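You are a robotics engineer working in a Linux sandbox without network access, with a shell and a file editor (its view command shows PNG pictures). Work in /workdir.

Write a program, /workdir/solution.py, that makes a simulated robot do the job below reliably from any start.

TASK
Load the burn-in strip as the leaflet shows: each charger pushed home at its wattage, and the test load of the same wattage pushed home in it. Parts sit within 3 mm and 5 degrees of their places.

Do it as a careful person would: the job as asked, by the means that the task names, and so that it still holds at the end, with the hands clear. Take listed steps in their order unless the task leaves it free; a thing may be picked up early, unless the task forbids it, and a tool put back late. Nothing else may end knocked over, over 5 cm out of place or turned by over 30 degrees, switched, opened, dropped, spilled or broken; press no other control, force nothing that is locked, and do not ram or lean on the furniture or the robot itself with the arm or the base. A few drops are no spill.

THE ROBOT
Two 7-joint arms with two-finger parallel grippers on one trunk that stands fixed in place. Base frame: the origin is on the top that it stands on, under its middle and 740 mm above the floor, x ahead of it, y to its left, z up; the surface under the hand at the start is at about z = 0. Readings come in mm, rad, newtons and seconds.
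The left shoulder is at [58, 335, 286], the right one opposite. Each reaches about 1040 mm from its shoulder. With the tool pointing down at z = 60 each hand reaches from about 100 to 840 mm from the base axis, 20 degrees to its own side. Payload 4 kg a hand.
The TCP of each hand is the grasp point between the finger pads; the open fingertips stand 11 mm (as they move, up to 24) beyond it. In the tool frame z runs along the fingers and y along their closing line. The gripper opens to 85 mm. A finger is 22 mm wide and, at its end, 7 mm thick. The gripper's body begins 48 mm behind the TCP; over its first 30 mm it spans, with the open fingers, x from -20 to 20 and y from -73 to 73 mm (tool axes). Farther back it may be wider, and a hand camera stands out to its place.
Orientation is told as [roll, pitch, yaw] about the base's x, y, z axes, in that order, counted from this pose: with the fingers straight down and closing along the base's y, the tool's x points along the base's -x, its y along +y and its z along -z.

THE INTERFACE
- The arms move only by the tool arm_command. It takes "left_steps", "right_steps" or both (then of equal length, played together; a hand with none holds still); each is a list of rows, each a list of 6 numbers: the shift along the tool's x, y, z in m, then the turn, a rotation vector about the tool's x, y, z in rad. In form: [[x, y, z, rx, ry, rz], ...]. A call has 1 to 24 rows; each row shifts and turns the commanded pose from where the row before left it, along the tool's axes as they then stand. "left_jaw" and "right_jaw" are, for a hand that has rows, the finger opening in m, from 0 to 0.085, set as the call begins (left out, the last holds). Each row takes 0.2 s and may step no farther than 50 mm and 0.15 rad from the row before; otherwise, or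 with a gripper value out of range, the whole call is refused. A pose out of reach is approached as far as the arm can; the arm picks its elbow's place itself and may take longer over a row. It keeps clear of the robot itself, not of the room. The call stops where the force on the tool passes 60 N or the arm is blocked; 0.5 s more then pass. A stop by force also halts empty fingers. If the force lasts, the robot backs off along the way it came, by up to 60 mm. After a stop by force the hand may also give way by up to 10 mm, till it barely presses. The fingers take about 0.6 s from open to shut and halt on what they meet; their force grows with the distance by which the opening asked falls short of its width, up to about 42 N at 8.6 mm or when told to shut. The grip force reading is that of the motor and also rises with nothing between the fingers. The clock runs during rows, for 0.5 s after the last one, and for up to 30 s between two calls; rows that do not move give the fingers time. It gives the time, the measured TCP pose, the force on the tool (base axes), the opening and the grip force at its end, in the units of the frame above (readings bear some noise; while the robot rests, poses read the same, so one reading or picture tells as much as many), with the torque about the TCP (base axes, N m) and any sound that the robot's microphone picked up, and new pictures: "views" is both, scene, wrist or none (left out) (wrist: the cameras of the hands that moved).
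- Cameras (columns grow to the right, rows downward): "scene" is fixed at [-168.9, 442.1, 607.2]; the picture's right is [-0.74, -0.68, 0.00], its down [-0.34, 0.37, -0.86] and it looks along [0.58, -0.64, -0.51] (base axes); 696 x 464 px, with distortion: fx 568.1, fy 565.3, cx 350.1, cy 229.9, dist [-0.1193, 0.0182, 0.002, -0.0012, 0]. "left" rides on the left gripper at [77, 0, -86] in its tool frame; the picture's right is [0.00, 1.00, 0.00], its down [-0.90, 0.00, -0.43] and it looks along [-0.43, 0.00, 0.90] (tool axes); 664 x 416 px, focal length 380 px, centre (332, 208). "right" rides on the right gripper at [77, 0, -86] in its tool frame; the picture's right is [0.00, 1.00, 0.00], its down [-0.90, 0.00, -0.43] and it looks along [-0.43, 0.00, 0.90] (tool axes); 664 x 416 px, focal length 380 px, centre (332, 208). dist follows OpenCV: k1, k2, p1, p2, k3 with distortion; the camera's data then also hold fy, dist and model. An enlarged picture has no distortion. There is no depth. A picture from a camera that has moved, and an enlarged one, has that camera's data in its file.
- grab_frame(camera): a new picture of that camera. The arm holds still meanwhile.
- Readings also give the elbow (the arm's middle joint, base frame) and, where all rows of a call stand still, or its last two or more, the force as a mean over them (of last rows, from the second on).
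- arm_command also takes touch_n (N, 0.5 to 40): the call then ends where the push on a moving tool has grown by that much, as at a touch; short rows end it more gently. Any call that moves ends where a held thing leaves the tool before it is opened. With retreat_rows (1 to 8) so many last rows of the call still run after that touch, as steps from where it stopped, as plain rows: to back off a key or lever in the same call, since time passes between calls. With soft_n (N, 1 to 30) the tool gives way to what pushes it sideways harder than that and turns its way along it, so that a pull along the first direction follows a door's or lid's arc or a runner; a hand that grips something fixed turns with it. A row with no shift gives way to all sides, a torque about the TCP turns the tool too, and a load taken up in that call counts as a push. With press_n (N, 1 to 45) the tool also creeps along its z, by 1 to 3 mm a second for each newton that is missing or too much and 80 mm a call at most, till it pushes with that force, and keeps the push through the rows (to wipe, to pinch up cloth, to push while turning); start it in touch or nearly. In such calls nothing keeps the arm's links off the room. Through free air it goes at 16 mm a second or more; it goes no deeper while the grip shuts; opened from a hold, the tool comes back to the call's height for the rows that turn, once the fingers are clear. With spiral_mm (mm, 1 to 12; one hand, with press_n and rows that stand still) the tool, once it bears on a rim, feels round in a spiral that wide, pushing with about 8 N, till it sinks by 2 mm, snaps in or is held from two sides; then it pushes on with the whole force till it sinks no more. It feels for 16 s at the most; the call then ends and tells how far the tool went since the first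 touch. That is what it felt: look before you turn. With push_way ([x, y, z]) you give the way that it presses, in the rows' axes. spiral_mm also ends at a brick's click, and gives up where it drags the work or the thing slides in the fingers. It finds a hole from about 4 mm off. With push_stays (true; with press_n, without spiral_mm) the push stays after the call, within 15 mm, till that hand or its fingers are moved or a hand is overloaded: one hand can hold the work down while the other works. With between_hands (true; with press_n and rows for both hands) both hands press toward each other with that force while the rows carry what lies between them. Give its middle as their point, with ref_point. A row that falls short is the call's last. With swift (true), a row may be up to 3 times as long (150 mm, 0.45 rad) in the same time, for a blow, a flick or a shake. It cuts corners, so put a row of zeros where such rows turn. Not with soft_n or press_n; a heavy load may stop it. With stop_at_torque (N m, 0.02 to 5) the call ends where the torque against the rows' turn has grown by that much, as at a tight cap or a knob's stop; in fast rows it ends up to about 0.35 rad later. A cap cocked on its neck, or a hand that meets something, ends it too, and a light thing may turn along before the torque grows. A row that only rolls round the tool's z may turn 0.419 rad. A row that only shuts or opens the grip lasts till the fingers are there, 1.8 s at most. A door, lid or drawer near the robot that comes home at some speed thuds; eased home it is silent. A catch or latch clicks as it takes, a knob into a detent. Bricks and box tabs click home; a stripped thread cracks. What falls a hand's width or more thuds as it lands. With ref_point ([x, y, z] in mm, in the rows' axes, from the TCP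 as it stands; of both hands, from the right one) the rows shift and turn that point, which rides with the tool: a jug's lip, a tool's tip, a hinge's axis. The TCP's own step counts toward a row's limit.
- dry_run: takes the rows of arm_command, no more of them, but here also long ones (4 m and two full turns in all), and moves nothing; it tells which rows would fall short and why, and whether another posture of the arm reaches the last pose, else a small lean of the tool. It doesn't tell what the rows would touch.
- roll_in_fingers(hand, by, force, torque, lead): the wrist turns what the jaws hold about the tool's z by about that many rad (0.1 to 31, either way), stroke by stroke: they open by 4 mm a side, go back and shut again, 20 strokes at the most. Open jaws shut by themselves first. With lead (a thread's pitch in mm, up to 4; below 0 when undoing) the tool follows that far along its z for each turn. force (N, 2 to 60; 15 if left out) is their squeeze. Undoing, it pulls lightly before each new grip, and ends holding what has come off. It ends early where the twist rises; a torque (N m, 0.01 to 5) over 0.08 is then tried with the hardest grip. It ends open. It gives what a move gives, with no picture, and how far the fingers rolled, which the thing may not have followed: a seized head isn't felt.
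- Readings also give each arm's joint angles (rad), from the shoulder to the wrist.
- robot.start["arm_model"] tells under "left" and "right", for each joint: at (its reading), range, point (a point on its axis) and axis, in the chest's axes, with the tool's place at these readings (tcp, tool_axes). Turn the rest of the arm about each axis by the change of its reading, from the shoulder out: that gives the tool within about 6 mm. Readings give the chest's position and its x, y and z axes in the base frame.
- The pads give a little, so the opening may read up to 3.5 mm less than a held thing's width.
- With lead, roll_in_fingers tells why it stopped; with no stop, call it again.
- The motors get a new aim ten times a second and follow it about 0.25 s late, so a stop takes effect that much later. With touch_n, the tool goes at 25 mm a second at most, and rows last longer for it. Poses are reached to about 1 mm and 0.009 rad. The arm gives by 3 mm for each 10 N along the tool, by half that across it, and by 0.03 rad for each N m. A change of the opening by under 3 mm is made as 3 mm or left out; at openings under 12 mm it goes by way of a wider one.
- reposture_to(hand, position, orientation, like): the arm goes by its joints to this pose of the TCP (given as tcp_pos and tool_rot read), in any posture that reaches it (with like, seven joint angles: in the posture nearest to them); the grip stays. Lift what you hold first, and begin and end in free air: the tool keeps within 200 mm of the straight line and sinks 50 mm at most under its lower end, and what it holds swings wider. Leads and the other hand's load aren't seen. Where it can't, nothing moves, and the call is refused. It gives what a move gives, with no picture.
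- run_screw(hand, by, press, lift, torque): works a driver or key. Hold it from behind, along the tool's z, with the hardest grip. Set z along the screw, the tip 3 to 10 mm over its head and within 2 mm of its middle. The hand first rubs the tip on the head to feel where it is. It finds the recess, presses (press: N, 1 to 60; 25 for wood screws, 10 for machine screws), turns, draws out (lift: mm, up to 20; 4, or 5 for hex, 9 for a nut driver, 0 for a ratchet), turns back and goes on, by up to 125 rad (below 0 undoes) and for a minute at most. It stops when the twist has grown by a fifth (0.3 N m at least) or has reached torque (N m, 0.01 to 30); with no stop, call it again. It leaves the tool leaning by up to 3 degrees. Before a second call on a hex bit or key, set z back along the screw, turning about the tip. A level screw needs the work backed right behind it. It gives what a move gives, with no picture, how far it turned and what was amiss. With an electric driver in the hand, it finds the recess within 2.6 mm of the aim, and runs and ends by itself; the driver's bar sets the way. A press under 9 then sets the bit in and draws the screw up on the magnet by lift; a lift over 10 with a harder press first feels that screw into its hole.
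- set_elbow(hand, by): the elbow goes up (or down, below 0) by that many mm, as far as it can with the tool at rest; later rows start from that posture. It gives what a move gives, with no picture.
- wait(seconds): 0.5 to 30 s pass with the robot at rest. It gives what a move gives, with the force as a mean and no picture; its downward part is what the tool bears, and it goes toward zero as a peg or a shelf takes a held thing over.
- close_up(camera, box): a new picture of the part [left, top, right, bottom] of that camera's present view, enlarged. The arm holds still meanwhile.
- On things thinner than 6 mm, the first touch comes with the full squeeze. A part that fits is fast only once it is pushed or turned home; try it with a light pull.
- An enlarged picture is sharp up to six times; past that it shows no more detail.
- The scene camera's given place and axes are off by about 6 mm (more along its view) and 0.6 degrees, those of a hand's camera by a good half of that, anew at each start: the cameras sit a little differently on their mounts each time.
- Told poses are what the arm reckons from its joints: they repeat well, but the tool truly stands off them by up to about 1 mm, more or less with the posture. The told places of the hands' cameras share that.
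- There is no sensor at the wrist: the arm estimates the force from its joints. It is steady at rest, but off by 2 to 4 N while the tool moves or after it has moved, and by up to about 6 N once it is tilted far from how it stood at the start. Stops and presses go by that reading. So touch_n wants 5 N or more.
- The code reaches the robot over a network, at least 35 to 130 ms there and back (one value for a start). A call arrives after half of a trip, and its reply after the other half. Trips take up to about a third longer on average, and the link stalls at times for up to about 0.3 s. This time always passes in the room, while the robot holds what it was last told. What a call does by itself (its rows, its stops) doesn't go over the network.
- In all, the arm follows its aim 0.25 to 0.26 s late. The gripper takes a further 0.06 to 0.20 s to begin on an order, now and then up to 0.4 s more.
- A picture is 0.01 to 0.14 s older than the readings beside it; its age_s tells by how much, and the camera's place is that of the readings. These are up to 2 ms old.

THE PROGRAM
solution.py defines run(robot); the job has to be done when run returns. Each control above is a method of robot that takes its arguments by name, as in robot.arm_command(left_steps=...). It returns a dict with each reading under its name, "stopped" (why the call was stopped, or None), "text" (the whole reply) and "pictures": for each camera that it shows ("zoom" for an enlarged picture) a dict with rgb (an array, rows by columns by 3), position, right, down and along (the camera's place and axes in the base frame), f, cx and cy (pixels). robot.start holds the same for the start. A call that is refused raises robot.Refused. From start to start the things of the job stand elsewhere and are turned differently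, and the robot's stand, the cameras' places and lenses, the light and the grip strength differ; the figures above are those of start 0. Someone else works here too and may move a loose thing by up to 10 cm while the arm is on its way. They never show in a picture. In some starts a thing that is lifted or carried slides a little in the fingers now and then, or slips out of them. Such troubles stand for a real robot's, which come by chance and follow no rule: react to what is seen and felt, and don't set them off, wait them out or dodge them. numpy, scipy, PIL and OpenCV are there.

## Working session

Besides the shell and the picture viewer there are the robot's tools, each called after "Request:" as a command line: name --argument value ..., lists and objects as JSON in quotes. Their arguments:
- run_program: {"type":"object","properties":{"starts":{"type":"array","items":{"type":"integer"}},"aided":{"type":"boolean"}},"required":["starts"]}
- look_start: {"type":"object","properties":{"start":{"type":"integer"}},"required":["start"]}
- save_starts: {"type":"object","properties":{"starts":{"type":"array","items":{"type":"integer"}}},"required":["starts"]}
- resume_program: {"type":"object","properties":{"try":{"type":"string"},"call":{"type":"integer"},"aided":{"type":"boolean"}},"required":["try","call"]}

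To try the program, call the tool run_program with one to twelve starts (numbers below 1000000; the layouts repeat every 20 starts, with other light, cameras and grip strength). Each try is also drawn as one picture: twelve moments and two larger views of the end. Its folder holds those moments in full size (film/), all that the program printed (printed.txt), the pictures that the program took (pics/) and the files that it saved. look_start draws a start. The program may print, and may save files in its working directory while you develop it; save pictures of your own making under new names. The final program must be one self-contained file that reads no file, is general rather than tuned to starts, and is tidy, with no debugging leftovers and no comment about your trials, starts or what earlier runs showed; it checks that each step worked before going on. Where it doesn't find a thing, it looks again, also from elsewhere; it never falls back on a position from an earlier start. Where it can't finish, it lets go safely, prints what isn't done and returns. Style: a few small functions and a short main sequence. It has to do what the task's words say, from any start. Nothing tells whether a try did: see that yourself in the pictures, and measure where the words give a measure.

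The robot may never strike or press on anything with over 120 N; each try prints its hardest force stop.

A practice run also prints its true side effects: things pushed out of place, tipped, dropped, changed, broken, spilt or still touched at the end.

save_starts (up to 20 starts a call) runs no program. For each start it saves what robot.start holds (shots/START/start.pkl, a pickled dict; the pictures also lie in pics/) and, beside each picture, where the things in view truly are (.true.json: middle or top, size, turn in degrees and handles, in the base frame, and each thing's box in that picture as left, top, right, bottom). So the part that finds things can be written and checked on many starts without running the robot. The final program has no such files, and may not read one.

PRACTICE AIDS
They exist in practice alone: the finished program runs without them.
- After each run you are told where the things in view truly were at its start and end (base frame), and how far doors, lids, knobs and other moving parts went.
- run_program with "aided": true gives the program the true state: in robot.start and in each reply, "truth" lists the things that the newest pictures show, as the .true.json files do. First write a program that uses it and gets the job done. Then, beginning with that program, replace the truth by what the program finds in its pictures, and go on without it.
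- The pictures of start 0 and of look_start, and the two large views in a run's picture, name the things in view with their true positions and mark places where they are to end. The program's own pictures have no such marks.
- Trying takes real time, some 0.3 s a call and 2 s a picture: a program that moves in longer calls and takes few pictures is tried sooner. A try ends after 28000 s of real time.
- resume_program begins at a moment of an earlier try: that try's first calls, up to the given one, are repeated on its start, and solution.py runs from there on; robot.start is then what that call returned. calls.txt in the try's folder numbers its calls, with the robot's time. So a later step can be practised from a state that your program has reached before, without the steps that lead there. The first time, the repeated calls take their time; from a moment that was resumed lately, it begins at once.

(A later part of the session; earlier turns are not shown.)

Request:
run_program --starts '[0]'

```text
start 0: the program ran to its end; ended at 11 s after 23 calls; force stops 0; side effects: none; picture: runs/004_start0/film.png
truly, at the start (base frame, mm): white charger middle [262.0, -55.0, 44.0], turned -90.0 degrees; gold test load middle [262.0, -254.0, 41.0], turned -90.0 degrees; black charger middle [262.0, 125.0, 44.0], turned -90.0 degrees; red test load middle [262.0, -422.0, 41.0], turned -90.0 degrees; blue charger middle [262.0, -115.0, 44.0], turned -90.0 degrees; silver test load middle [262.0, -198.0, 41.0], turned -90.0 degrees; pink charger middle [262.0, 5.0, 44.0], turned -90.0 degrees; purple test load middle [262.0, -366.0, 41.0], turned -90.0 degrees; green charger middle [262.0, 65.0, 44.0], turned -90.0 degrees; orange test load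 middle [262.0, -310.0, 41.0], turned -90.0 degrees; burn-in leaflet middle [588.0, -238.0, 133.0], turned -93.0 degrees; burn-in strip middle [388.0, -150.0, 33.0], turned -90.0 degrees; burn-in pallet middle [330.0, -150.0, 16.0], turned -90.0 degrees; blue t-shirt middle [306.0, 453.0, 44.0], its own corners (two of the hem, then the upper outer ends) [[213.0, 445.0, 3.0], [317.0, 471.0, 2.0], [226.0, 328.0, 12.0], [239.0, 512.0, 1.0]], the middle of its top edge [416.0, 422.0, 4.0], 12% lying open; parts bin middle [625.0, -600.0, 63.0], turned -90.0 degrees
truly, at the end (base frame, mm): white charger middle [262.0, -55.0, 44.0], turned -90.0 degrees; gold test load middle [262.0, -254.0, 41.0], turned -90.0 degrees; black charger middle [262.0, 125.0, 44.0], turned -90.0 degrees; red test load middle [262.0, -422.0, 41.0], turned -90.0 degrees; blue charger middle [262.0, -115.0, 44.0], turned -90.0 degrees; silver test load middle [262.0, -198.0, 41.0], turned -90.0 degrees; pink charger middle [262.0, 5.0, 44.0], turned -90.0 degrees; purple test load middle [262.0, -366.0, 41.0], turned -90.0 degrees; green charger middle [262.0, 65.0, 44.0], turned -90.0 degrees; orange test load middle [262.0, -310.0, 41.0], turned -90.0 degrees; burn-in strip middle [388.0, -150.0, 33.0], turned -90.0 degrees; burn-in pallet middle [330.0, -150.0, 16.0], turned -90.0 degrees; burn-in leaflet middle [588.0, -238.0, 133.0], turned -93.0 degrees; blue t-shirt middle [306.0, 453.0, 44.0], its own corners (two of the hem, then the upper outer ends) [[213.0, 445.0, 3.0], [317.0, 471.0, 2.0], [226.0, 328.0, 12.0], [239.0, 512.0, 1.0]], the middle of its top edge [416.0, 422.0, 4.0], 12% lying open
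left go [400 380 330] [0 0 0] -> [399.5 380.4 329.8] [-0.004, -0.002, 0.0] F [-0.9, -1.4, -0.3] open 85.1 None t 1.6 [-1.162, 0.272, -1.271, 1.67, 0.26, 1.393, 2.998]
right go [ 440 -238  330] [ 0.  -0.5  0. ] -> [ 440.  -238.2  330.4] [0.005, -0.496, -0.007] F [-1.4, -1.0, -2.4] open 85.1 None t 3.2 [-1.318, 0.304, -1.969, 1.988, 0.7, 0.949, 2.201]
clock: 3.2
left_tcp_pos: [399.9, 379.7, 329.4]
left_tool_rot: [0.0, 0.0, 0.002]
left_ft_force: [-0.9, -1.5, -0.3]
left_wrist_torque: [0.05, -0.18, -0.04]
left_opening: 85.1
left_grip_force: 0.0
left_joint angles: [-1.154, 0.272, -1.265, 1.669, 0.264, 1.395, 2.991]
left_elbow: [94.8, 432.0, 692.9]
right_tcp_pos: [440.0, -238.2, 330.4]
right_tool_rot: [0.005, -0.496, -0.007]
right_ft_force: [-1.4, -1.0, -2.4]
right_wrist_torque: [0.22, -0.48, 0.27]
right_opening: 85.1
right_grip_force: 0.1
right_joint angles: [-1.318, 0.304, -1.969, 1.988, 0.7, 0.949, 2.201]
right_elbow: [75.9, -450.0, 689.0]
right joints allow a turn about the tool's z of: [5.76, -1.396]
chest position: [0.0, 0.0, 285.9]
chest axes: [[1.0, 0.0, 0.0], [0.0, 1.0, 0.0], [0.0, 0.0, 1.0]]
right go [ 330 -238  250] [ 0.  -0.6  0. ] -> [ 329.5 -239.2  249. ] [-0.005, -0.609, 0.003] F [-0.6, 1.7, -0.2] open 85.1 None t 4.7 [-1.59, 0.353, -2.512, 2.484, 1.021, 0.82, 1.546]
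right go [ 262 -310  150] [0 0 0] -> [ 261.6 -309.9  150.6] [0.005, 0.009, 0.007] F [-0.6, -1.0, 0.3] open 85.1 None t 6.7 [-1.152, 0.503, -1.634, 2.419, 0.661, 0.88, 2.196]
right go [262   5 160] [0 0 0] -> [263.6   5.5 158.8] [-0.005, -0.005, -0.005] F [-1.1, -0.8, 0.1] open 85.1 None t 9.3 [0.333, 0.618, -1.04, 1.887, 0.637, 1.016, 1.484]
right go [ 388 -150  130] [0 0 0] -> [ 388.1 -150.2  129.9] [0.003, 0.003, -0.002] F [-1.3, 1.0, -2.7] open 85.1 None t 11.2 [-0.218, 0.66, -1.061, 1.983, 0.719, 0.937, 1.925]
3.32 times; it has an f, cx and cy of its own
{'position': array([ 311.9, -149.9,  216.1]), 'right': array([0.0021, 1.    , 0.0017]), 'down': array([ 0.9038, -0.0026,  0.4278]), 'along': array([ 4.278e-01,  7.000e-04, -9.038e-01]), 'f': 1260.2, 'cx': 332.0, 'cy': 259.5, 'age_s': 0.046} (416, 664, 3)
dict_keys(['stopped', 'text', '3.32 times; it has an f, cx and cy of its own', 'pictures'])
```

```bash
cd /workdir; ls runs/004_start0 runs/004_start0/pics; cat runs/004_start0/calls.txt | cut -c1-200; cat > mont.py <<'E'
import sys,cv2,numpy as np
def mont(files,out,cols=2,rot=False,size=None):
    ims=[cv2.imread(f) for f in files]
    size=size or (ims[0].shape[1],ims[0].shape[0])
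    ims=[cv2.resize(i,size,interpolation=cv2.INTER_AREA) for i in ims]
    if rot: ims=[i[::-1,::-1].copy() for i in ims]
    for i,f in zip(ims,files): cv2.putText(i,f.split('/')[-1][:-4],(3,14),0,0.5,(0,255,255),1)
    while len(ims)%cols: ims.append(np.zeros_like(ims[0]))
    cv2.imwrite(out,np.vstack([np.hstack(ims[i:i+cols]) for i in range(0,len(ims),cols)]))
if __name__=='__main__':
    a=sys.argv[1:]; rot='-r' in a; a=[x for x in a if x!='-r']
    size=None
    if a[0].startswith('-s'): k=float(a[0][2:]); size=(int(664*k),int(416*k)); a=a[1:]
    mont(a[2:],a[0],int(a[1]),rot,size)
E
ls runs/004_start0/pics/*.png | wc -l; python3 mont.py -r pics/a.png 2 $(ls runs/004_start0/pics/*.png | grep -v 000_ | head -8);  python3 mont.py -r pics/b.png 2 $(ls runs/004_start0/pics/*.png | grep -v 000_ | tail -n +8)
```

```text
runs/004_start0:
calls.txt
film
film.png
pics
printed.txt
solution.py

runs/004_start0/pics:
000_left.json
000_left.png
000_right.json
000_right.png
000_scene.json
000_scene.png
003_right.json
003_right.png
004_zoom.json
004_zoom.png
006_right.json
006_right.png
007_zoom.json
007_zoom.png
008_zoom.json
008_zoom.png
009_zoom.json
009_zoom.png
010_zoom.json
010_zoom.png
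013_right.json
013_right.png
014_zoom.json
014_zoom.png
015_zoom.json
015_zoom.png
016_zoom.json
016_zoom.png
018_right.json
018_right.png
019_zoom.json
019_zoom.png
020_zoom.json
020_zoom.png
021_zoom.json
021_zoom.png
024_right.json
024_right.png
025_zoom.json
025_zoom.png
1 1.6 s arm_command
2 3.2 s arm_command
3 3.3 s grab_frame
4 3.4 s close_up
5 4.7 s arm_command
6 4.8 s grab_frame
7 4.9 s close_up
8 4.9 s close_up
9 5.0 s close_up
10 5.1 s close_up
11 6.7 s arm_command
12 6.7 s grab_frame
13 6.8 s close_up
14 6.8 s close_up
15 6.9 s close_up
16 9.3 s arm_command
17 9.3 s grab_frame
18 9.5 s close_up
19 9.6 s close_up
20 9.6 s close_up
21 11.2 s arm_command
22 11.2 s grab_frame
23 11.3 s close_up
20
```

View /workdir/pics/a.png

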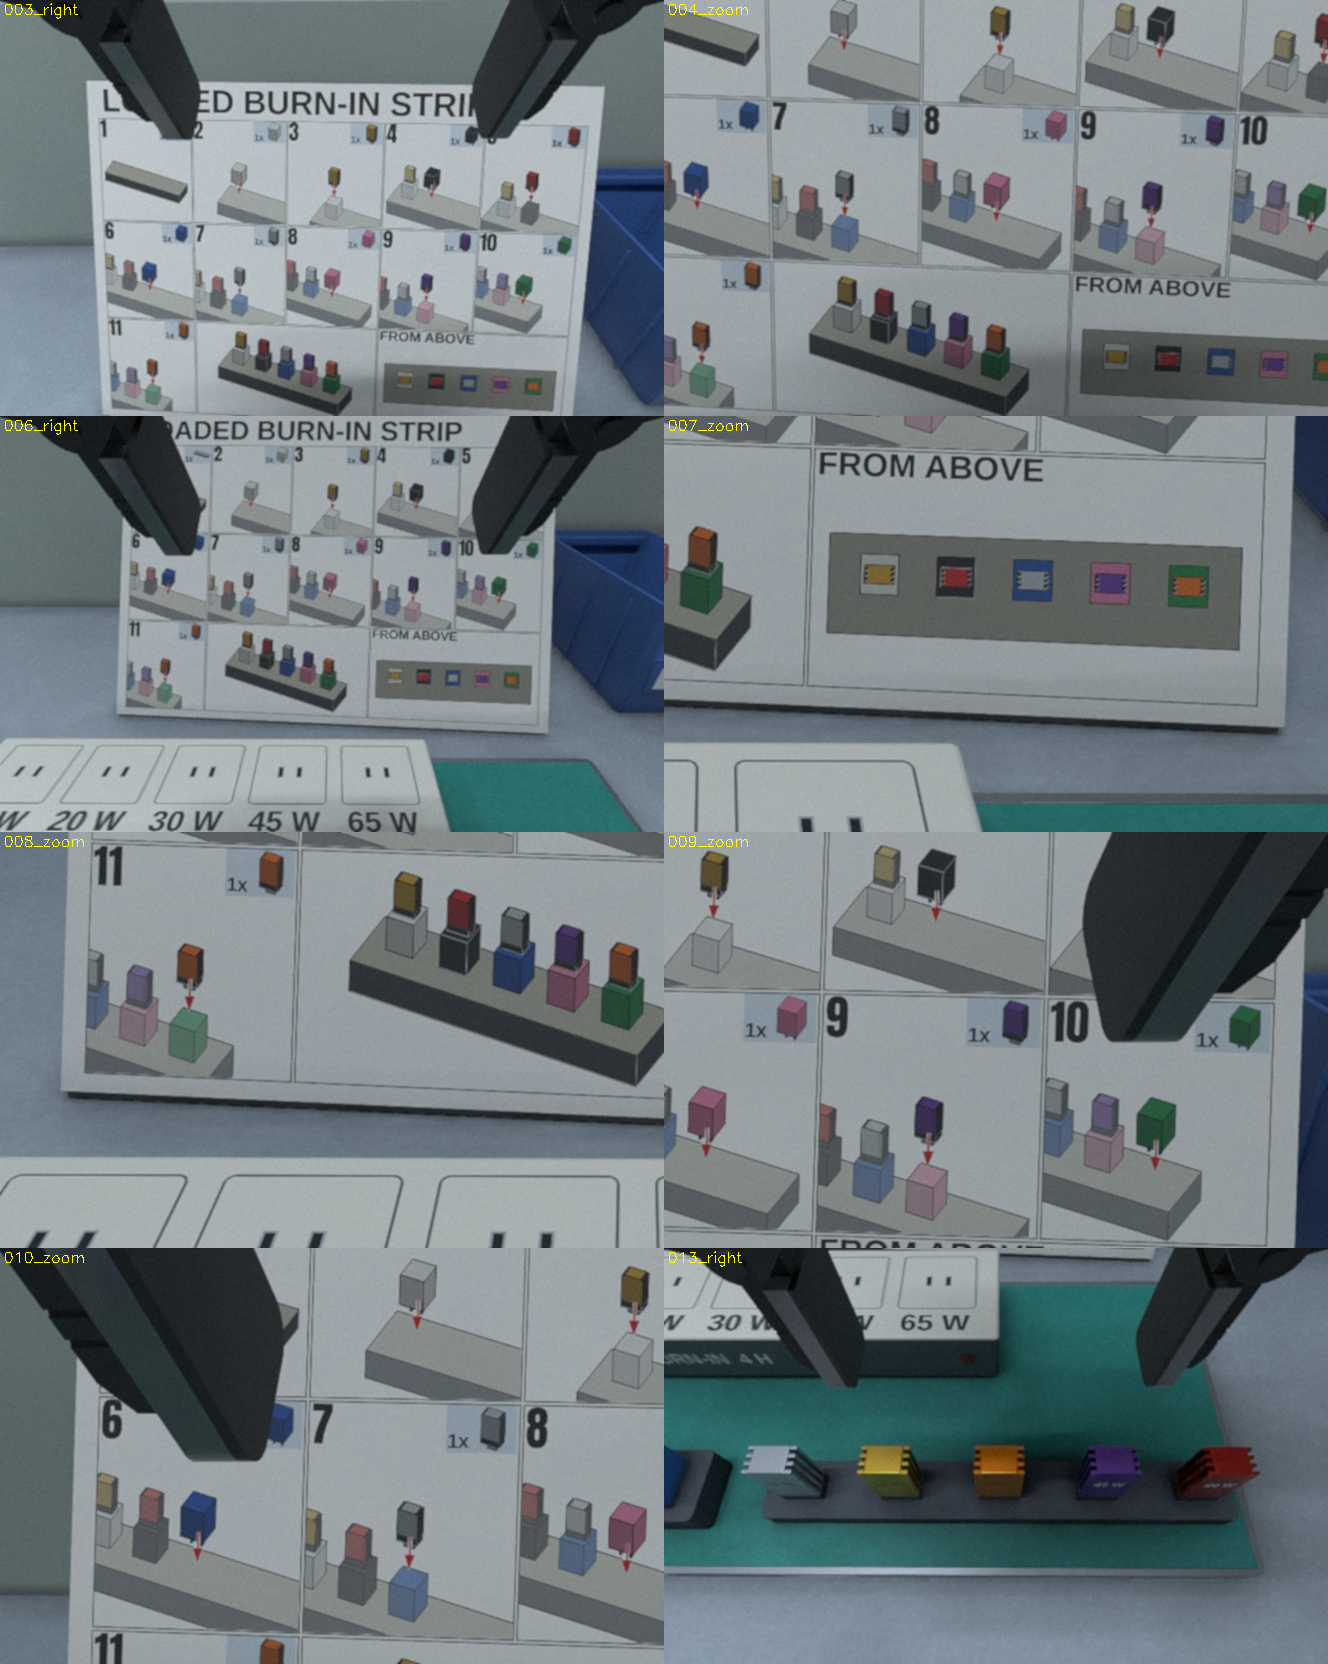

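View /workdir/pics/b.png

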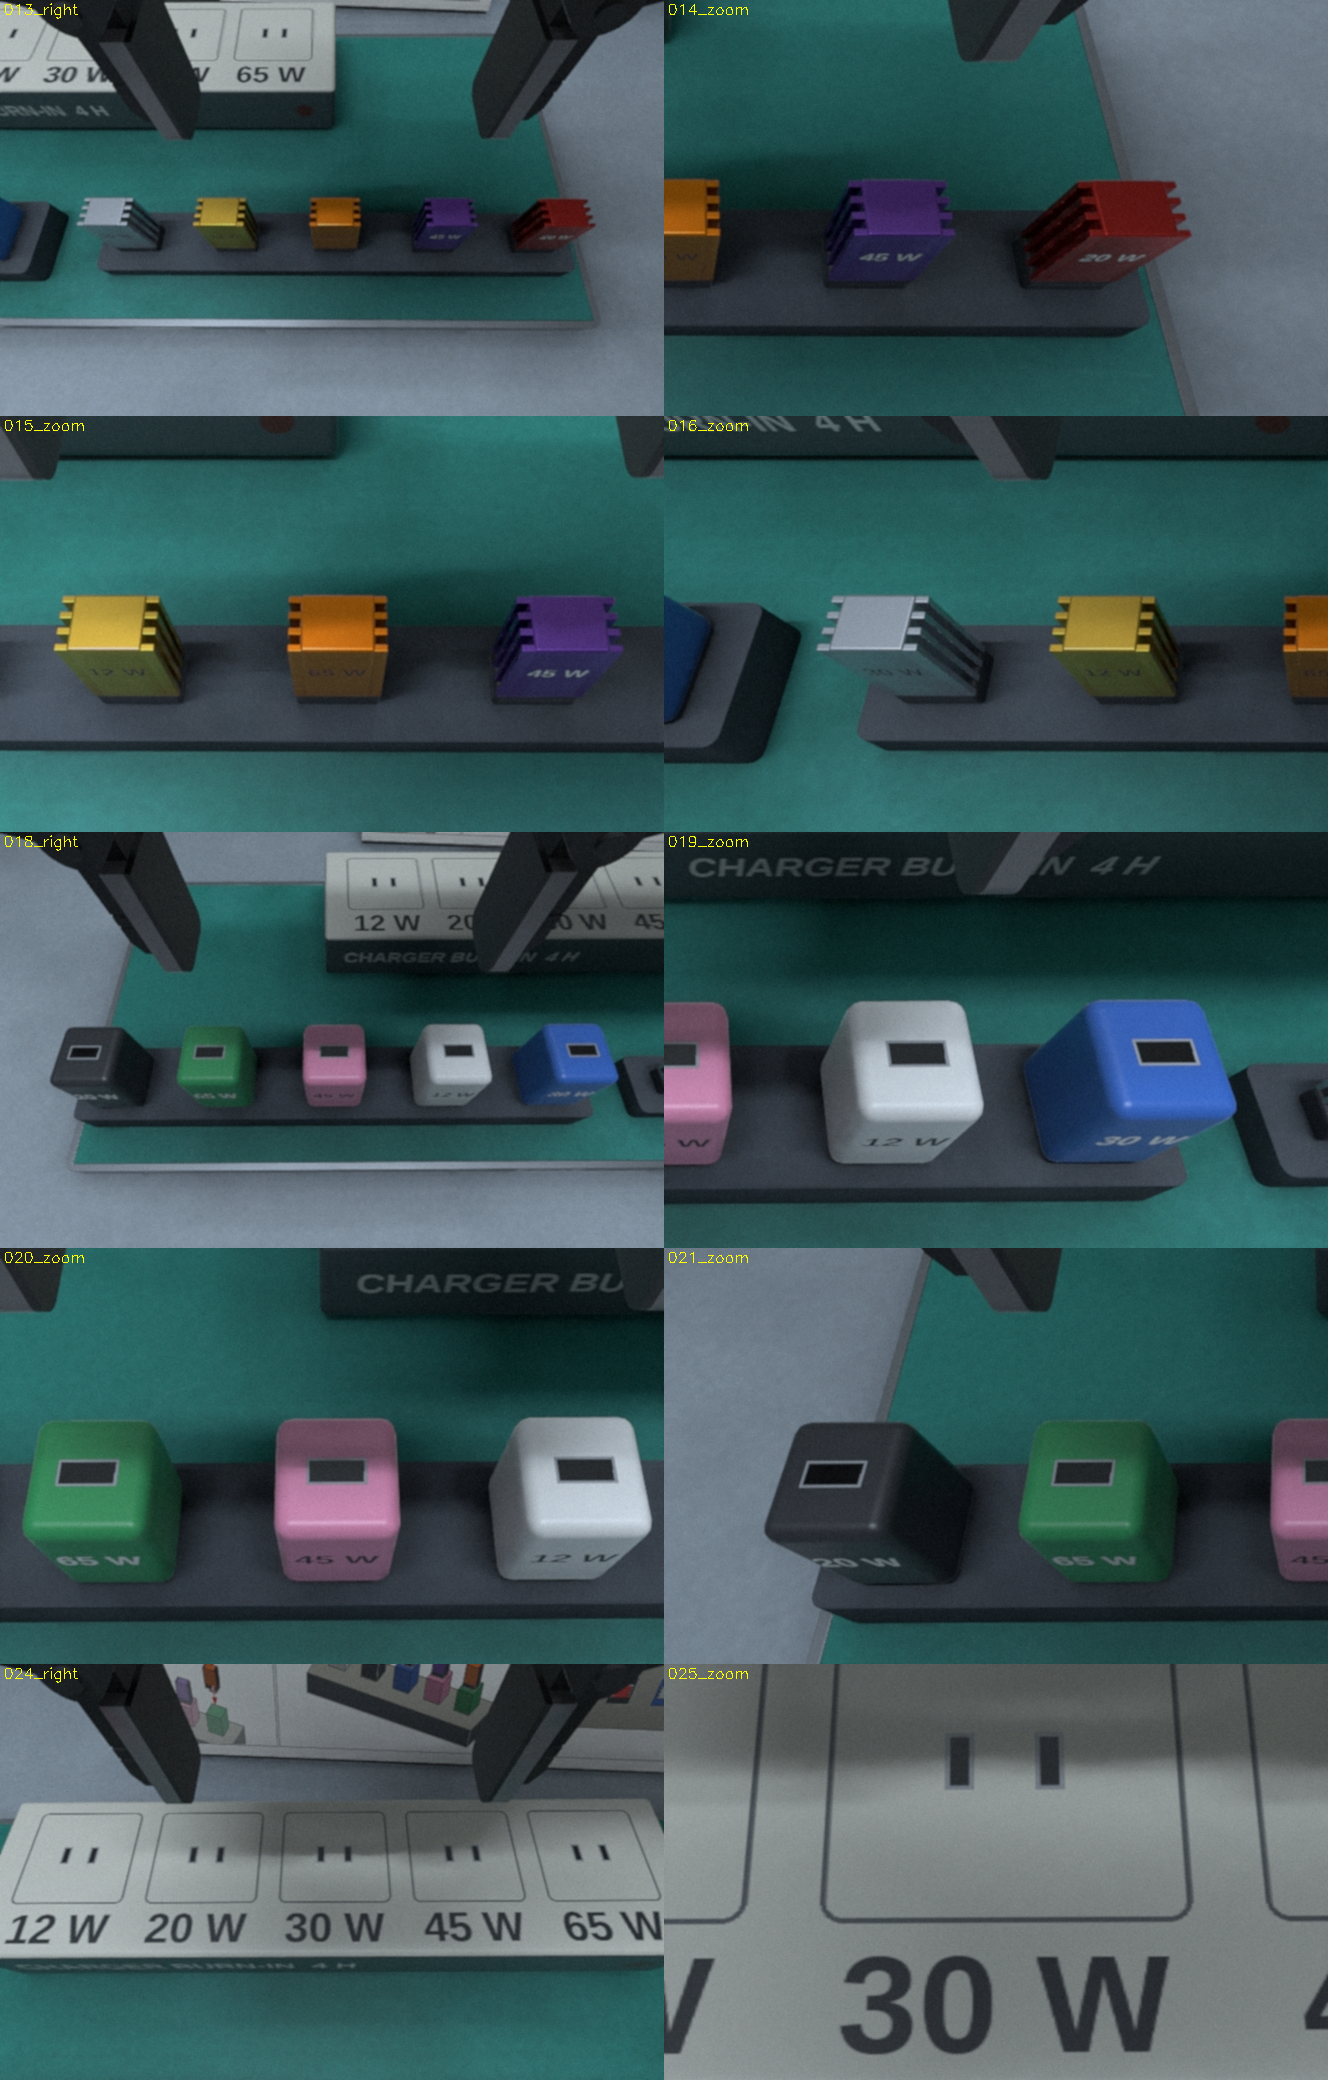

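```bash
cd /workdir; python3 - <<'E'
import pickle,cv2,numpy as np
ims=[pickle.load(open(f'shots/{s}/start.pkl','rb'))['pictures']['right']['rgb'][::-1,::-1,::-1] for s in range(10,20)]
ims=[cv2.resize(i,(498,312),interpolation=cv2.INTER_AREA) for i in ims]+[np.zeros((312,498,3),np.uint8)]*2
cv2.imwrite('pics/a.png',np.vstack([np.hstack(ims[i:i+3]) for i in range(0,12,3)]))
E
cat > lib0.py <<'E'
import numpy as np, pickle
from scipy.spatial.transform import Rotation as Rot
np.set_printoptions(suppress=True,precision=3,linewidth=200)
DOWN=np.diag([-1.,1,-1])
def rotm(rpy): return Rot.from_euler('xyz',rpy).as_matrix()@DOWN
LOG=[]
class Hand:
    def __init__(s,robot,side):
        s.r=robot;s.side=side;s.last=robot.start;s.sync()
    def sync(s): s.cp,s.cR=s.pos,s.rot
    @property
    def pos(s): return np.array(s.last[s.side+'_tcp_pos'],float)
    @property
    def rot(s): return rotm(s.last[s.side+'_tool_rot'])
    def rows(s,p,R1,step=45,n=None):
        p0,R0=s.cp,s.cR;p=np.array(p,float)
        rv=Rot.from_matrix(R0.T@R1).as_rotvec()
        n=n or max(1,int(np.ceil(max(np.linalg.norm(p-p0)/step,np.linalg.norm(rv)/0.14))))
        out=[]
        for i in range(n):
            R=R0@Rot.from_rotvec(rv*i/n).as_matrix()
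            out.append([*(R.T@(p-p0)/n/1000),*(rv/n)])
        return [[float(v) for v in r] for r in out]
    def show(s,tag):
        l=s.last
        print(tag,'cmd',np.round(s.cp,1),'err',np.round(s.pos-s.cp,1),np.round(Rot.from_matrix(s.rot@s.cR.T).as_rotvec()*1000),'F',l[s.side+'_ft_force'],'o',l[s.side+'_opening'],l[s.side+'_grip_force'],l['stopped'],'t',l['clock'],np.round(l[s.side+'_joint angles'],2))
    def go(s,p,R=None,jaw=None,step=45,rest=0,**kw):
        R=s.cR if R is None else (rotm(R) if np.ndim(R)==1 else R)
        rows=s.rows(p,R,step)+[[0.]*6]*rest
        while rows:
            a={s.side+'_steps':rows[:24]};rows=rows[24:]
            if jaw is not None:a[s.side+'_jaw']=jaw/1000
            s.last=s.r.arm_command(**a,**kw)
            if s.last['stopped']:break
        s.cp,s.cR=np.array(p,float),R
        s.show('go')
        if s.last['stopped'] or 'press_n' in kw: print(s.extra()); s.sync()
        return s.last
    def extra(s): return [x for x in s.last['text'].split('\n') if not x.startswith(('left_','right_','chest','clock','right joints'))]
    def wait(s,t): s.last=s.r.wait(seconds=t); s.show('wait')
    def pic(s,tag,at=None,zoom=1):
        if at is None: r=s.r.grab_frame(camera=s.side); p=r['pictures'][s.side]
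        else:
            c=s.rot.T@(np.array(at)-s.pos)-[77,0,-86]
            z=c@[-.43,0,.903];u=332+379.6*c[1]/z;v=208+379.6*(c@[-.903,0,-.43])/z
            w,h=332/zoom,208/zoom;u=np.clip(u,w,664-w);v=np.clip(v,h,416-h)
            r=s.r.close_up(camera=s.side,box=[float(u-w),float(v-h),float(u+w),float(v+h)]);p=r['pictures']['zoom']
        LOG.append(dict(tag=tag,pic=p,pos=s.pos,rot=s.rot,truth=r.get('truth'),opening=s.last[s.side+'_opening']))
        return r
def save(): pickle.dump(LOG,open('log.pkl','wb'))
E
cat lib0.py > solution.py; cat >> solution.py <<'E'
def run(robot):
    L=Hand(robot,'left');R=Hand(robot,'right')
    L.go([350,450,330])
    R.go([388,-150,200],[0,0,0]);R.wait(0.5);R.wait(0.5);R.wait(1)
    R.pic('strip')
    R.go([388,-150,130],[0,0,0],rest=3);R.pic('strip');R.pic('s2',[395,-150,54],4)
    for d in ([0.3,0,0],[0.3,0,0],[0,0.3,0],[0,0.3,0],[0,0,-0.3],[-1,0,0],[0,-1,0],[0.5,0.5,0.5]):
        R.go(R.cp+d)
    R.go([388,-150,130],[0,0.35,0],rest=3);R.pic('strip');R.pic('s2',[395,-150,54],4)
    R.go([388,-150,130],[0,0,-1.57],rest=3);R.pic('strip');R.pic('s2',[395,-150,54],4)
    R.go([388,-150,130],[0,0,-2.6],rest=3);R.pic('strip');R.pic('s2',[395,-150,54],4)
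    R.go([388,-150,130],[0,0,-1.57],rest=3)
    R.go([262,-55,130],[0,0,-1.57],rest=3);R.pic('ch');R.pic('white',[262,-55,55],2.5)
    R.go([262,-55,130],[0,0,0],rest=3);R.pic('ch');R.pic('white',[262,-55,55],2.5)
    R.go([262,-254,130],[0,0.3,0],rest=3);R.pic('ld');R.pic('gold',[262,-254,50],3)
    R.go([262,-254,130],[0,0,0],rest=3)
    R.go([262,-254,130],[0,0,-1.],rest=3);R.pic('ld');R.pic('gold',[262,-254,50],3)
    save()
E
```

```text
(no output)
```

Request:
run_program --starts '[0]'

```text
start 0: the program ran to its end; ended at 40 s after 40 calls; force stops 0; side effects: none; picture: runs/005_start0/film.png
truly, at the start (base frame, mm): white charger middle [262.0, -55.0, 44.0], turned -90.0 degrees; gold test load middle [262.0, -254.0, 41.0], turned -90.0 degrees; black charger middle [262.0, 125.0, 44.0], turned -90.0 degrees; red test load middle [262.0, -422.0, 41.0], turned -90.0 degrees; blue charger middle [262.0, -115.0, 44.0], turned -90.0 degrees; silver test load middle [262.0, -198.0, 41.0], turned -90.0 degrees; pink charger middle [262.0, 5.0, 44.0], turned -90.0 degrees; purple test load middle [262.0, -366.0, 41.0], turned -90.0 degrees; green charger middle [262.0, 65.0, 44.0], turned -90.0 degrees; orange test load middle [262.0, -310.0, 41.0], turned -90.0 degrees; burn-in leaflet middle [588.0, -238.0, 133.0], turned -93.0 degrees; burn-in strip middle [388.0, -150.0, 33.0], turned -90.0 degrees; burn-in pallet middle [330.0, -150.0, 16.0], turned -90.0 degrees; blue t-shirt middle [306.0, 453.0, 44.0], its own corners (two of the hem, then the upper outer ends) [[213.0, 445.0, 3.0], [317.0, 471.0, 2.0], [226.0, 328.0, 12.0], [239.0, 512.0, 1.0]], the middle of its top edge [416.0, 422.0, 4.0], 12% lying open; parts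 bin middle [625.0, -600.0, 63.0], turned -90.0 degrees
truly, at the end (base frame, mm): white charger middle [262.0, -55.0, 44.0], turned -90.0 degrees; gold test load middle [262.0, -254.0, 41.0], turned -90.0 degrees; black charger middle [262.0, 125.0, 44.0], turned -90.0 degrees; red test load middle [262.0, -422.0, 41.0], turned -90.0 degrees; blue charger middle [262.0, -115.0, 44.0], turned -90.0 degrees; silver test load middle [262.0, -198.0, 41.0], turned -90.0 degrees; pink charger middle [262.0, 5.0, 44.0], turned -90.0 degrees; purple test load middle [262.0, -366.0, 41.0], turned -90.0 degrees; green charger middle [262.0, 65.0, 44.0], turned -90.0 degrees; orange test load middle [262.0, -310.0, 41.0], turned -90.0 degrees; burn-in pallet middle [330.0, -150.0, 16.0], turned -90.0 degrees; burn-in strip middle [388.0, -150.0, 33.0], turned -90.0 degrees; blue t-shirt middle [306.0, 453.0, 44.0], its own corners (two of the hem, then the upper outer ends) [[213.0, 445.0, 3.0], [317.0, 471.0, 2.0], [226.0, 328.0, 12.0], [239.0, 512.0, 1.0]], the middle of its top edge [416.0, 422.0, 4.0], 12% lying open; burn-in leaflet middle [588.0, -238.0, 133.0], turned -93.0 degrees
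3 -150.   130. ] err [-0.7  0.2  0.3] [1. 0. 0.] F [-2.6, -0.1, 1.5] o 85.1 0.0 None t 10.2 [-0.22  0.66 -1.07  1.99  0.73  0.94  1.91]
go cmd [ 388.6 -150.   130. ] err [-0.4 -0.5  0.3] [ 1. -2.  0.] F [-2.8, 1.4, -0.7] o 85.1 0.1 None t 11.0 [-0.22  0.66 -1.07  1.99  0.73  0.94  1.92]
go cmd [ 388.6 -149.7  130. ] err [-0.2 -0.1  0.3] [1. 0. 0.] F [-0.7, -1.3, -1.4] o 85.1 0.0 None t 11.8 [-0.22  0.66 -1.07  1.98  0.73  0.94  1.92]
go cmd [ 388.6 -149.4  130. ] err [-0.2 -0.4  0.4] [1. 0. 0.] F [-0.6, -1.1, -1.3] o 85.1 0.0 None t 12.6 [-0.22  0.66 -1.07  1.98  0.73  0.94  1.92]
go cmd [ 388.6 -149.4  129.7] err [-0.2 -0.4  0.7] [1. 0. 0.] F [-0.5, -1.0, -1.4] o 85.1 0.0 None t 13.3 [-0.22  0.66 -1.07  1.98  0.73  0.94  1.92]
go cmd [ 387.6 -149.4  129.7] err [-0.1  0.3  0.7] [1. 0. 0.] F [-0.2, -1.2, -3.0] o 85.1 0.0 None t 14.1 [-0.22  0.66 -1.07  1.98  0.73  0.94  1.91]
go cmd [ 387.6 -150.4  129.7] err [-0.2 -0.3  0.3] [1. 0. 0.] F [0.5, 0.7, 0.4] o 85.1 0.2 None t 14.8 [-0.22  0.66 -1.07  1.99  0.73  0.94  1.92]
go cmd [ 388.1 -149.9  130.2] err [0.3 0.1 0.1] [1. 0. 0.] F [-1.1, 1.1, -0.1] o 85.1 0.0 None t 15.6 [-0.22  0.66 -1.07  1.98  0.73  0.94  1.92]
go cmd [ 388. -150.  130.] err [0.1 0.3 0.2] [ 5. -1.  0.] F [-1.0, 1.6, 0.0] o 85.1 0.1 None t 17.4 [-0.22  0.89 -1.08  1.69  0.54  1.29  2.14]
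go cmd [ 388. -150.  130.] err [-0.6  0.   0.4] [2. 3. 1.] F [-1.4, -0.3, -0.9] o 85.1 0.1 None t 21.1 [ 0.06  0.48 -0.6   1.99  0.37  0.78  0.7 ]
go cmd [ 388. -150.  130.] err [0.1 0.4 0.3] [ 3.  2. -2.] F [-0.9, -0.6, 0.5] o 85.1 0.0 None t 24.0 [ 0.26  0.42 -0.31  2.    0.18  0.74 -0.14]
go cmd [ 388. -150.  130.] err [ 0.2  0.3 -0.3] [-0. -2. -3.] F [-0.3, -0.4, -1.8] o 85.1 0.1 None t 26.9 [ 0.05  0.48 -0.61  2.    0.39  0.78  0.68]
go cmd [262. -55. 130.] err [-0.4  0.8  0.5] [-0. -2. -3.] F [0.4, -1.1, -1.9] o 85.1 0.0 None t 28.9 [ 0.46  0.42 -0.62  2.09  0.36  0.73  0.25]
go cmd [262. -55. 130.] err [-0.5  0.6  0.8] [3. 0. 0.] F [-0.3, 2.4, -1.0] o 85.1 0.0 None t 32.6 [ 0.19  0.58 -1.05  2.09  0.67  0.86  1.5 ]
go cmd [ 262. -254.  130.] err [-0.5  0.7  0.3] [2. 0. 2.] F [2.9, 1.7, -1.1] o 85.1 0.1 None t 34.9 [-0.62  0.7  -1.29  2.22  0.56  1.05  2.1 ]
go cmd [ 262. -254.  130.] err [-0.4  0.9 -0.2] [-0.  2.  2.] F [-1.4, -2.5, -0.3] o 85.1 0.0 None t 36.8 [-0.73  0.45 -1.39  2.44  0.68  0.74  1.96]
go cmd [ 262. -254.  130.] err [-0.2  0.3 -0.2] [2. 1. 2.] F [-1.7, -1.1, -0.3] o 85.1 0.1 None t 39.6 [-0.59  0.27 -1.1   2.44  0.42  0.62  1.3 ]
```

View /workdir/pics/a.png

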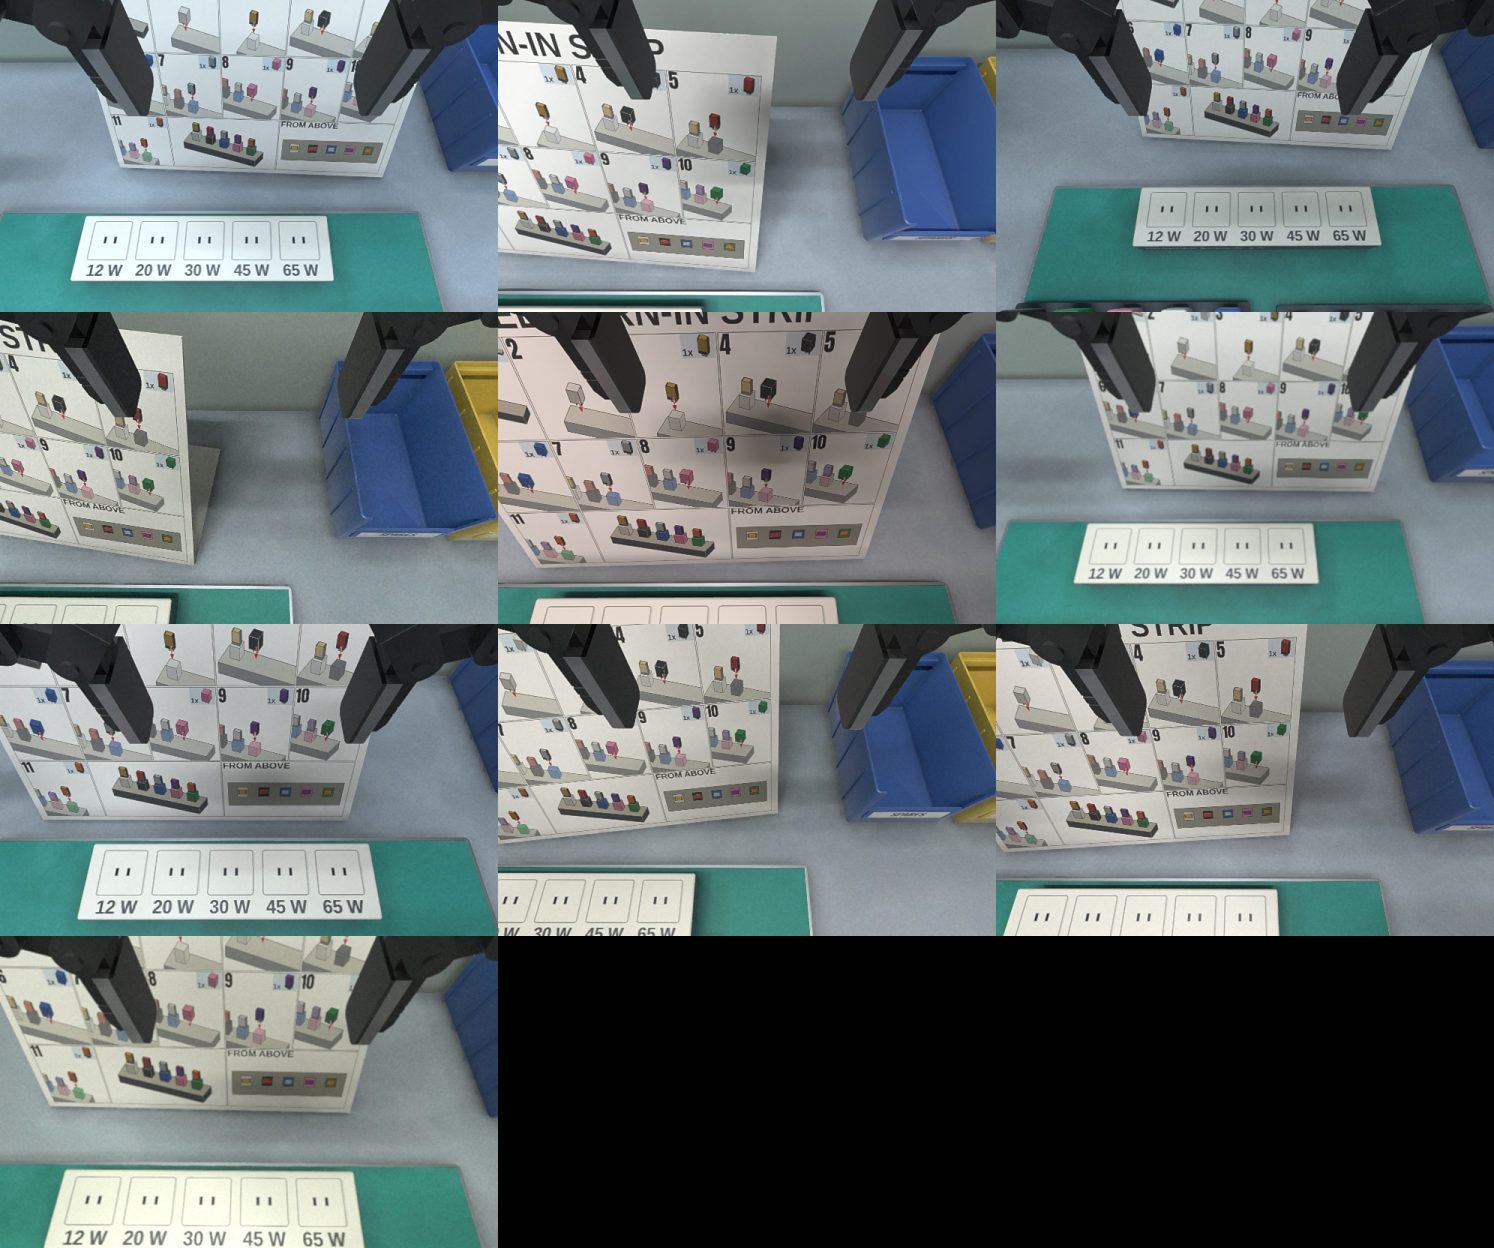

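```bash
cd /workdir; head -8 runs/005_start0/printed.txt; python3 - <<'E'
import pickle,numpy as np
from lib0 import *
for s in range(20):
    d=pickle.load(open(f'shots/{s}/start.pkl','rb'))
    o=[]
    for h in ['left','right']:
        p=d['pictures'][h];R=rotm(d[h+'_tool_rot'])
        o+=[np.round(R.T@(p['position']-np.array(d[h+'_tcp_pos'])),1),R.T@p['along'],R.T@p['right'],p['f'],p['cx']]
    print(s,*o)
E
ls runs/005_start0 runs/005_start0/pics;  python3 mont.py pics/a.png 3 $(ls runs/005_start0/pics/*.png | grep -v 000_ | tail -n 12)
```

```text
go cmd [350. 450. 330.] err [-0.1  0.6  0. ] [-2. -2. -2.] F [1.1, -0.6, -1.6] o 85.1 0.0 None t 2.4 [-1.63  0.39 -1.65  1.74  0.39  1.44  3.06]
go cmd [ 388. -150.  200.] err [-0.4 -0.5 -0.1] [ 0. -2.  0.] F [-2.1, 0.7, -0.5] o 85.1 0.1 None t 3.9 [-0.32  0.56 -1.2   1.88  0.59  1.12  2.03]
wait cmd [ 388. -150.  200.] err [ 0.  -0.7 -0.1] [1. 0. 0.] F [-2.1, 0.8, -0.5] o 85.1 0.1 None t 5.0 [-0.32  0.56 -1.2   1.88  0.59  1.12  2.03]
wait cmd [ 388. -150.  200.] err [ 0.  -0.7  0. ] [1. 0. 0.] F [-2.0, 0.8, -0.5] o 85.1 0.1 None t 6.0 [-0.32  0.56 -1.2   1.88  0.59  1.12  2.03]
wait cmd [ 388. -150.  200.] err [ 0.  -0.7  0. ] [1. 0. 0.] F [-2.0, 0.8, -0.7] o 85.1 0.1 None t 7.6 [-0.32  0.56 -1.2   1.88  0.59  1.12  2.03]
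go cmd [ 388. -150.  130.] err [-0.5  0.2  0.3] [1. 0. 0.] F [-2.6, 0.1, 1.5] o 85.1 0.2 None t 9.2 [-0.22  0.66 -1.07  1.99  0.73  0.94  1.91]
go cmd [ 388.3 -150.   130. ] err [-0.7  0.2  0.3] [1. 0. 0.] F [-2.6, -0.1, 1.5] o 85.1 0.0 None t 10.2 [-0.22  0.66 -1.07  1.99  0.73  0.94  1.91]
go cmd [ 388.6 -150.   130. ] err [-0.4 -0.5  0.3] [ 1. -2.  0.] F [-2.8, 1.4, -0.7] o 85.1 0.1 None t 11.0 [-0.22  0.66 -1.07  1.99  0.73  0.94  1.92]
0 [ 76.5   0.3 -85.2] [-0.43  -0.001  0.903] [-0.001  1.     0.001] 379.6 332.0 [ 76.4   0.3 -86.5] [-0.429  0.     0.903] [-0.  1. -0.] 379.6 332.0
1 [ 76.5   0.3 -85.4] [-0.43   0.002  0.902] [ 0.001  1.    -0.002] 379.6 332.0 [ 76.5   0.1 -86.1] [-0.431  0.002  0.902] [ 0.001  1.    -0.002] 379.6 332.0
2 [ 76.2   0.1 -85.6] [-0.43   0.001  0.903] [-0.     1.    -0.001] 379.6 332.0 [ 76.1   0.2 -86.2] [-0.429  0.002  0.903] [-0.001  1.    -0.003] 379.6 332.0
3 [ 76.7   0.3 -85.2] [-0.432  0.001  0.902] [-0.     1.    -0.001] 379.6 332.0 [ 76.1   0.  -86.5] [-0.43   0.002  0.903] [ 0.001  1.    -0.002] 379.6 332.0
4 [ 76.4   0.3 -85.5] [-0.429  0.001  0.903] [-0.001  1.    -0.001] 379.6 332.0 [ 76.3   0.3 -86. ] [-0.431  0.     0.903] [-0.001  1.    -0.001] 379.6 332.0
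5 [ 76.4   0.  -85.5] [-0.43   0.002  0.903] [ 0.     1.    -0.002] 379.6 332.0 [ 76.3   0.2 -86.3] [-0.43   0.001  0.903] [-0.001  1.    -0.002] 379.6 332.0
6 [ 76.4   0.1 -85.4] [-0.428  0.001  0.904] [ 0.001  1.    -0.001] 379.6 332.0 [ 76.1   0.1 -86.5] [-0.429  0.     0.903] [0.001 1.    0.   ] 379.6 332.0
7 [ 76.5   0.3 -85.3] [-0.43  -0.     0.903] [0. 1. 0.] 379.6 332.0 [ 76.2   0.  -86.5] [-0.43   0.001  0.903] [-0.     1.    -0.001] 379.6 332.0
8 [ 76.3   0.2 -85.3] [-0.429  0.001  0.903] [-0.001  1.    -0.001] 379.6 332.0 [ 76.3  -0.1 -86.1] [-0.429 -0.     0.903] [-0.001  1.    -0.   ] 379.6 332.0
9 [ 76.4   0.2 -85.5] [-0.428  0.001  0.904] [ 0.001  1.    -0.   ] 379.6 332.0 [ 76.4   0.2 -86.3] [-0.429 -0.002  0.903] [-0.001  1.     0.002] 379.6 332.0
10 [ 76.5   0.3 -85.2] [-0.432 -0.     0.902] [-0.001  1.     0.   ] 379.6 332.0 [ 76.3   0.2 -86.7] [-0.43  -0.001  0.903] [0.    1.    0.001] 379.6 332.0
11 [ 76.6   0.  -85.3] [-0.431 -0.001  0.902] [0.    1.    0.001] 379.6 332.0 [ 76.2  -0.3 -86.3] [-0.429 -0.001  0.903] [0.    1.    0.001] 379.6 332.0
12 [ 76.5   0.3 -85.5] [-0.431  0.     0.903] [-0.001  1.    -0.   ] 379.6 332.0 [ 76.3  -0.2 -86.4] [-0.431  0.001  0.902] [ 0.001  1.    -0.   ] 379.6 332.0
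13 [ 76.1   0.4 -85.6] [-0.429  0.001  0.903] [ 0.002  1.    -0.   ] 379.6 332.0 [ 76.    0.1 -86.5] [-0.43   0.002  0.903] [ 0.002  1.    -0.001] 379.6 332.0
14 [ 76.6   0.5 -85.3] [-0.43  -0.001  0.903] [-0.001  1.     0.001] 379.6 332.0 [ 76.2   0.2 -86.6] [-0.429 -0.002  0.903] [-0.002  1.     0.001] 379.6 332.0
15 [ 76.5   0.1 -85.4] [-0.43  -0.001  0.903] [0.    1.    0.001] 379.6 332.0 [ 76.4   0.1 -86.3] [-0.43  -0.002  0.903] [0.    1.    0.002] 379.6 332.0
16 [ 76.3   0.2 -85.6] [-0.43  -0.     0.903] [0.001 1.    0.001] 379.6 332.0 [ 76.4   0.  -86.4] [-0.429 -0.001  0.903] [-0.001  1.     0.   ] 379.6 332.0
17 [ 76.4   0.2 -85.6] [-0.432  0.002  0.902] [ 0.002  1.    -0.001] 379.6 332.0 [ 76.1   0.1 -86.3] [-0.432  0.002  0.902] [ 0.002  1.    -0.001] 379.6 332.0
18 [ 76.6   0.1 -85.5] [-0.43   0.002  0.903] [ 0.002  1.    -0.001] 379.6 332.0 [ 76.6   0.  -86.5] [-0.429  0.002  0.903] [ 0.002  1.    -0.001] 379.6 332.0
19 [ 76.4   0.3 -85.7] [-0.43   0.001  0.903] [ 0.001  1.    -0.001] 379.6 332.0 [ 76.4   0.  -86.2] [-0.431  0.001  0.902] [ 0.     1.    -0.001] 379.6 332.0
runs/005_start0:
calls.txt
film
film.png
log.pkl
pics
printed.txt
solution.py

runs/005_start0/pics:
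000_left.json
000_left.png
000_right.json
000_right.png
000_scene.json
000_scene.png
007_right.json
007_right.png
009_right.json
009_right.png
010_zoom.json
010_zoom.png
022_right.json
022_right.png
023_zoom.json
023_zoom.png
025_right.json
025_right.png
026_zoom.json
026_zoom.png
029_right.json
029_right.png
030_zoom.json
030_zoom.png
033_right.json
033_right.png
034_zoom.json
034_zoom.png
037_right.json
037_right.png
038_zoom.json
038_zoom.png
041_right.json
041_right.png
042_zoom.json
042_zoom.png
045_right.json
045_right.png
046_zoom.json
046_zoom.png
```

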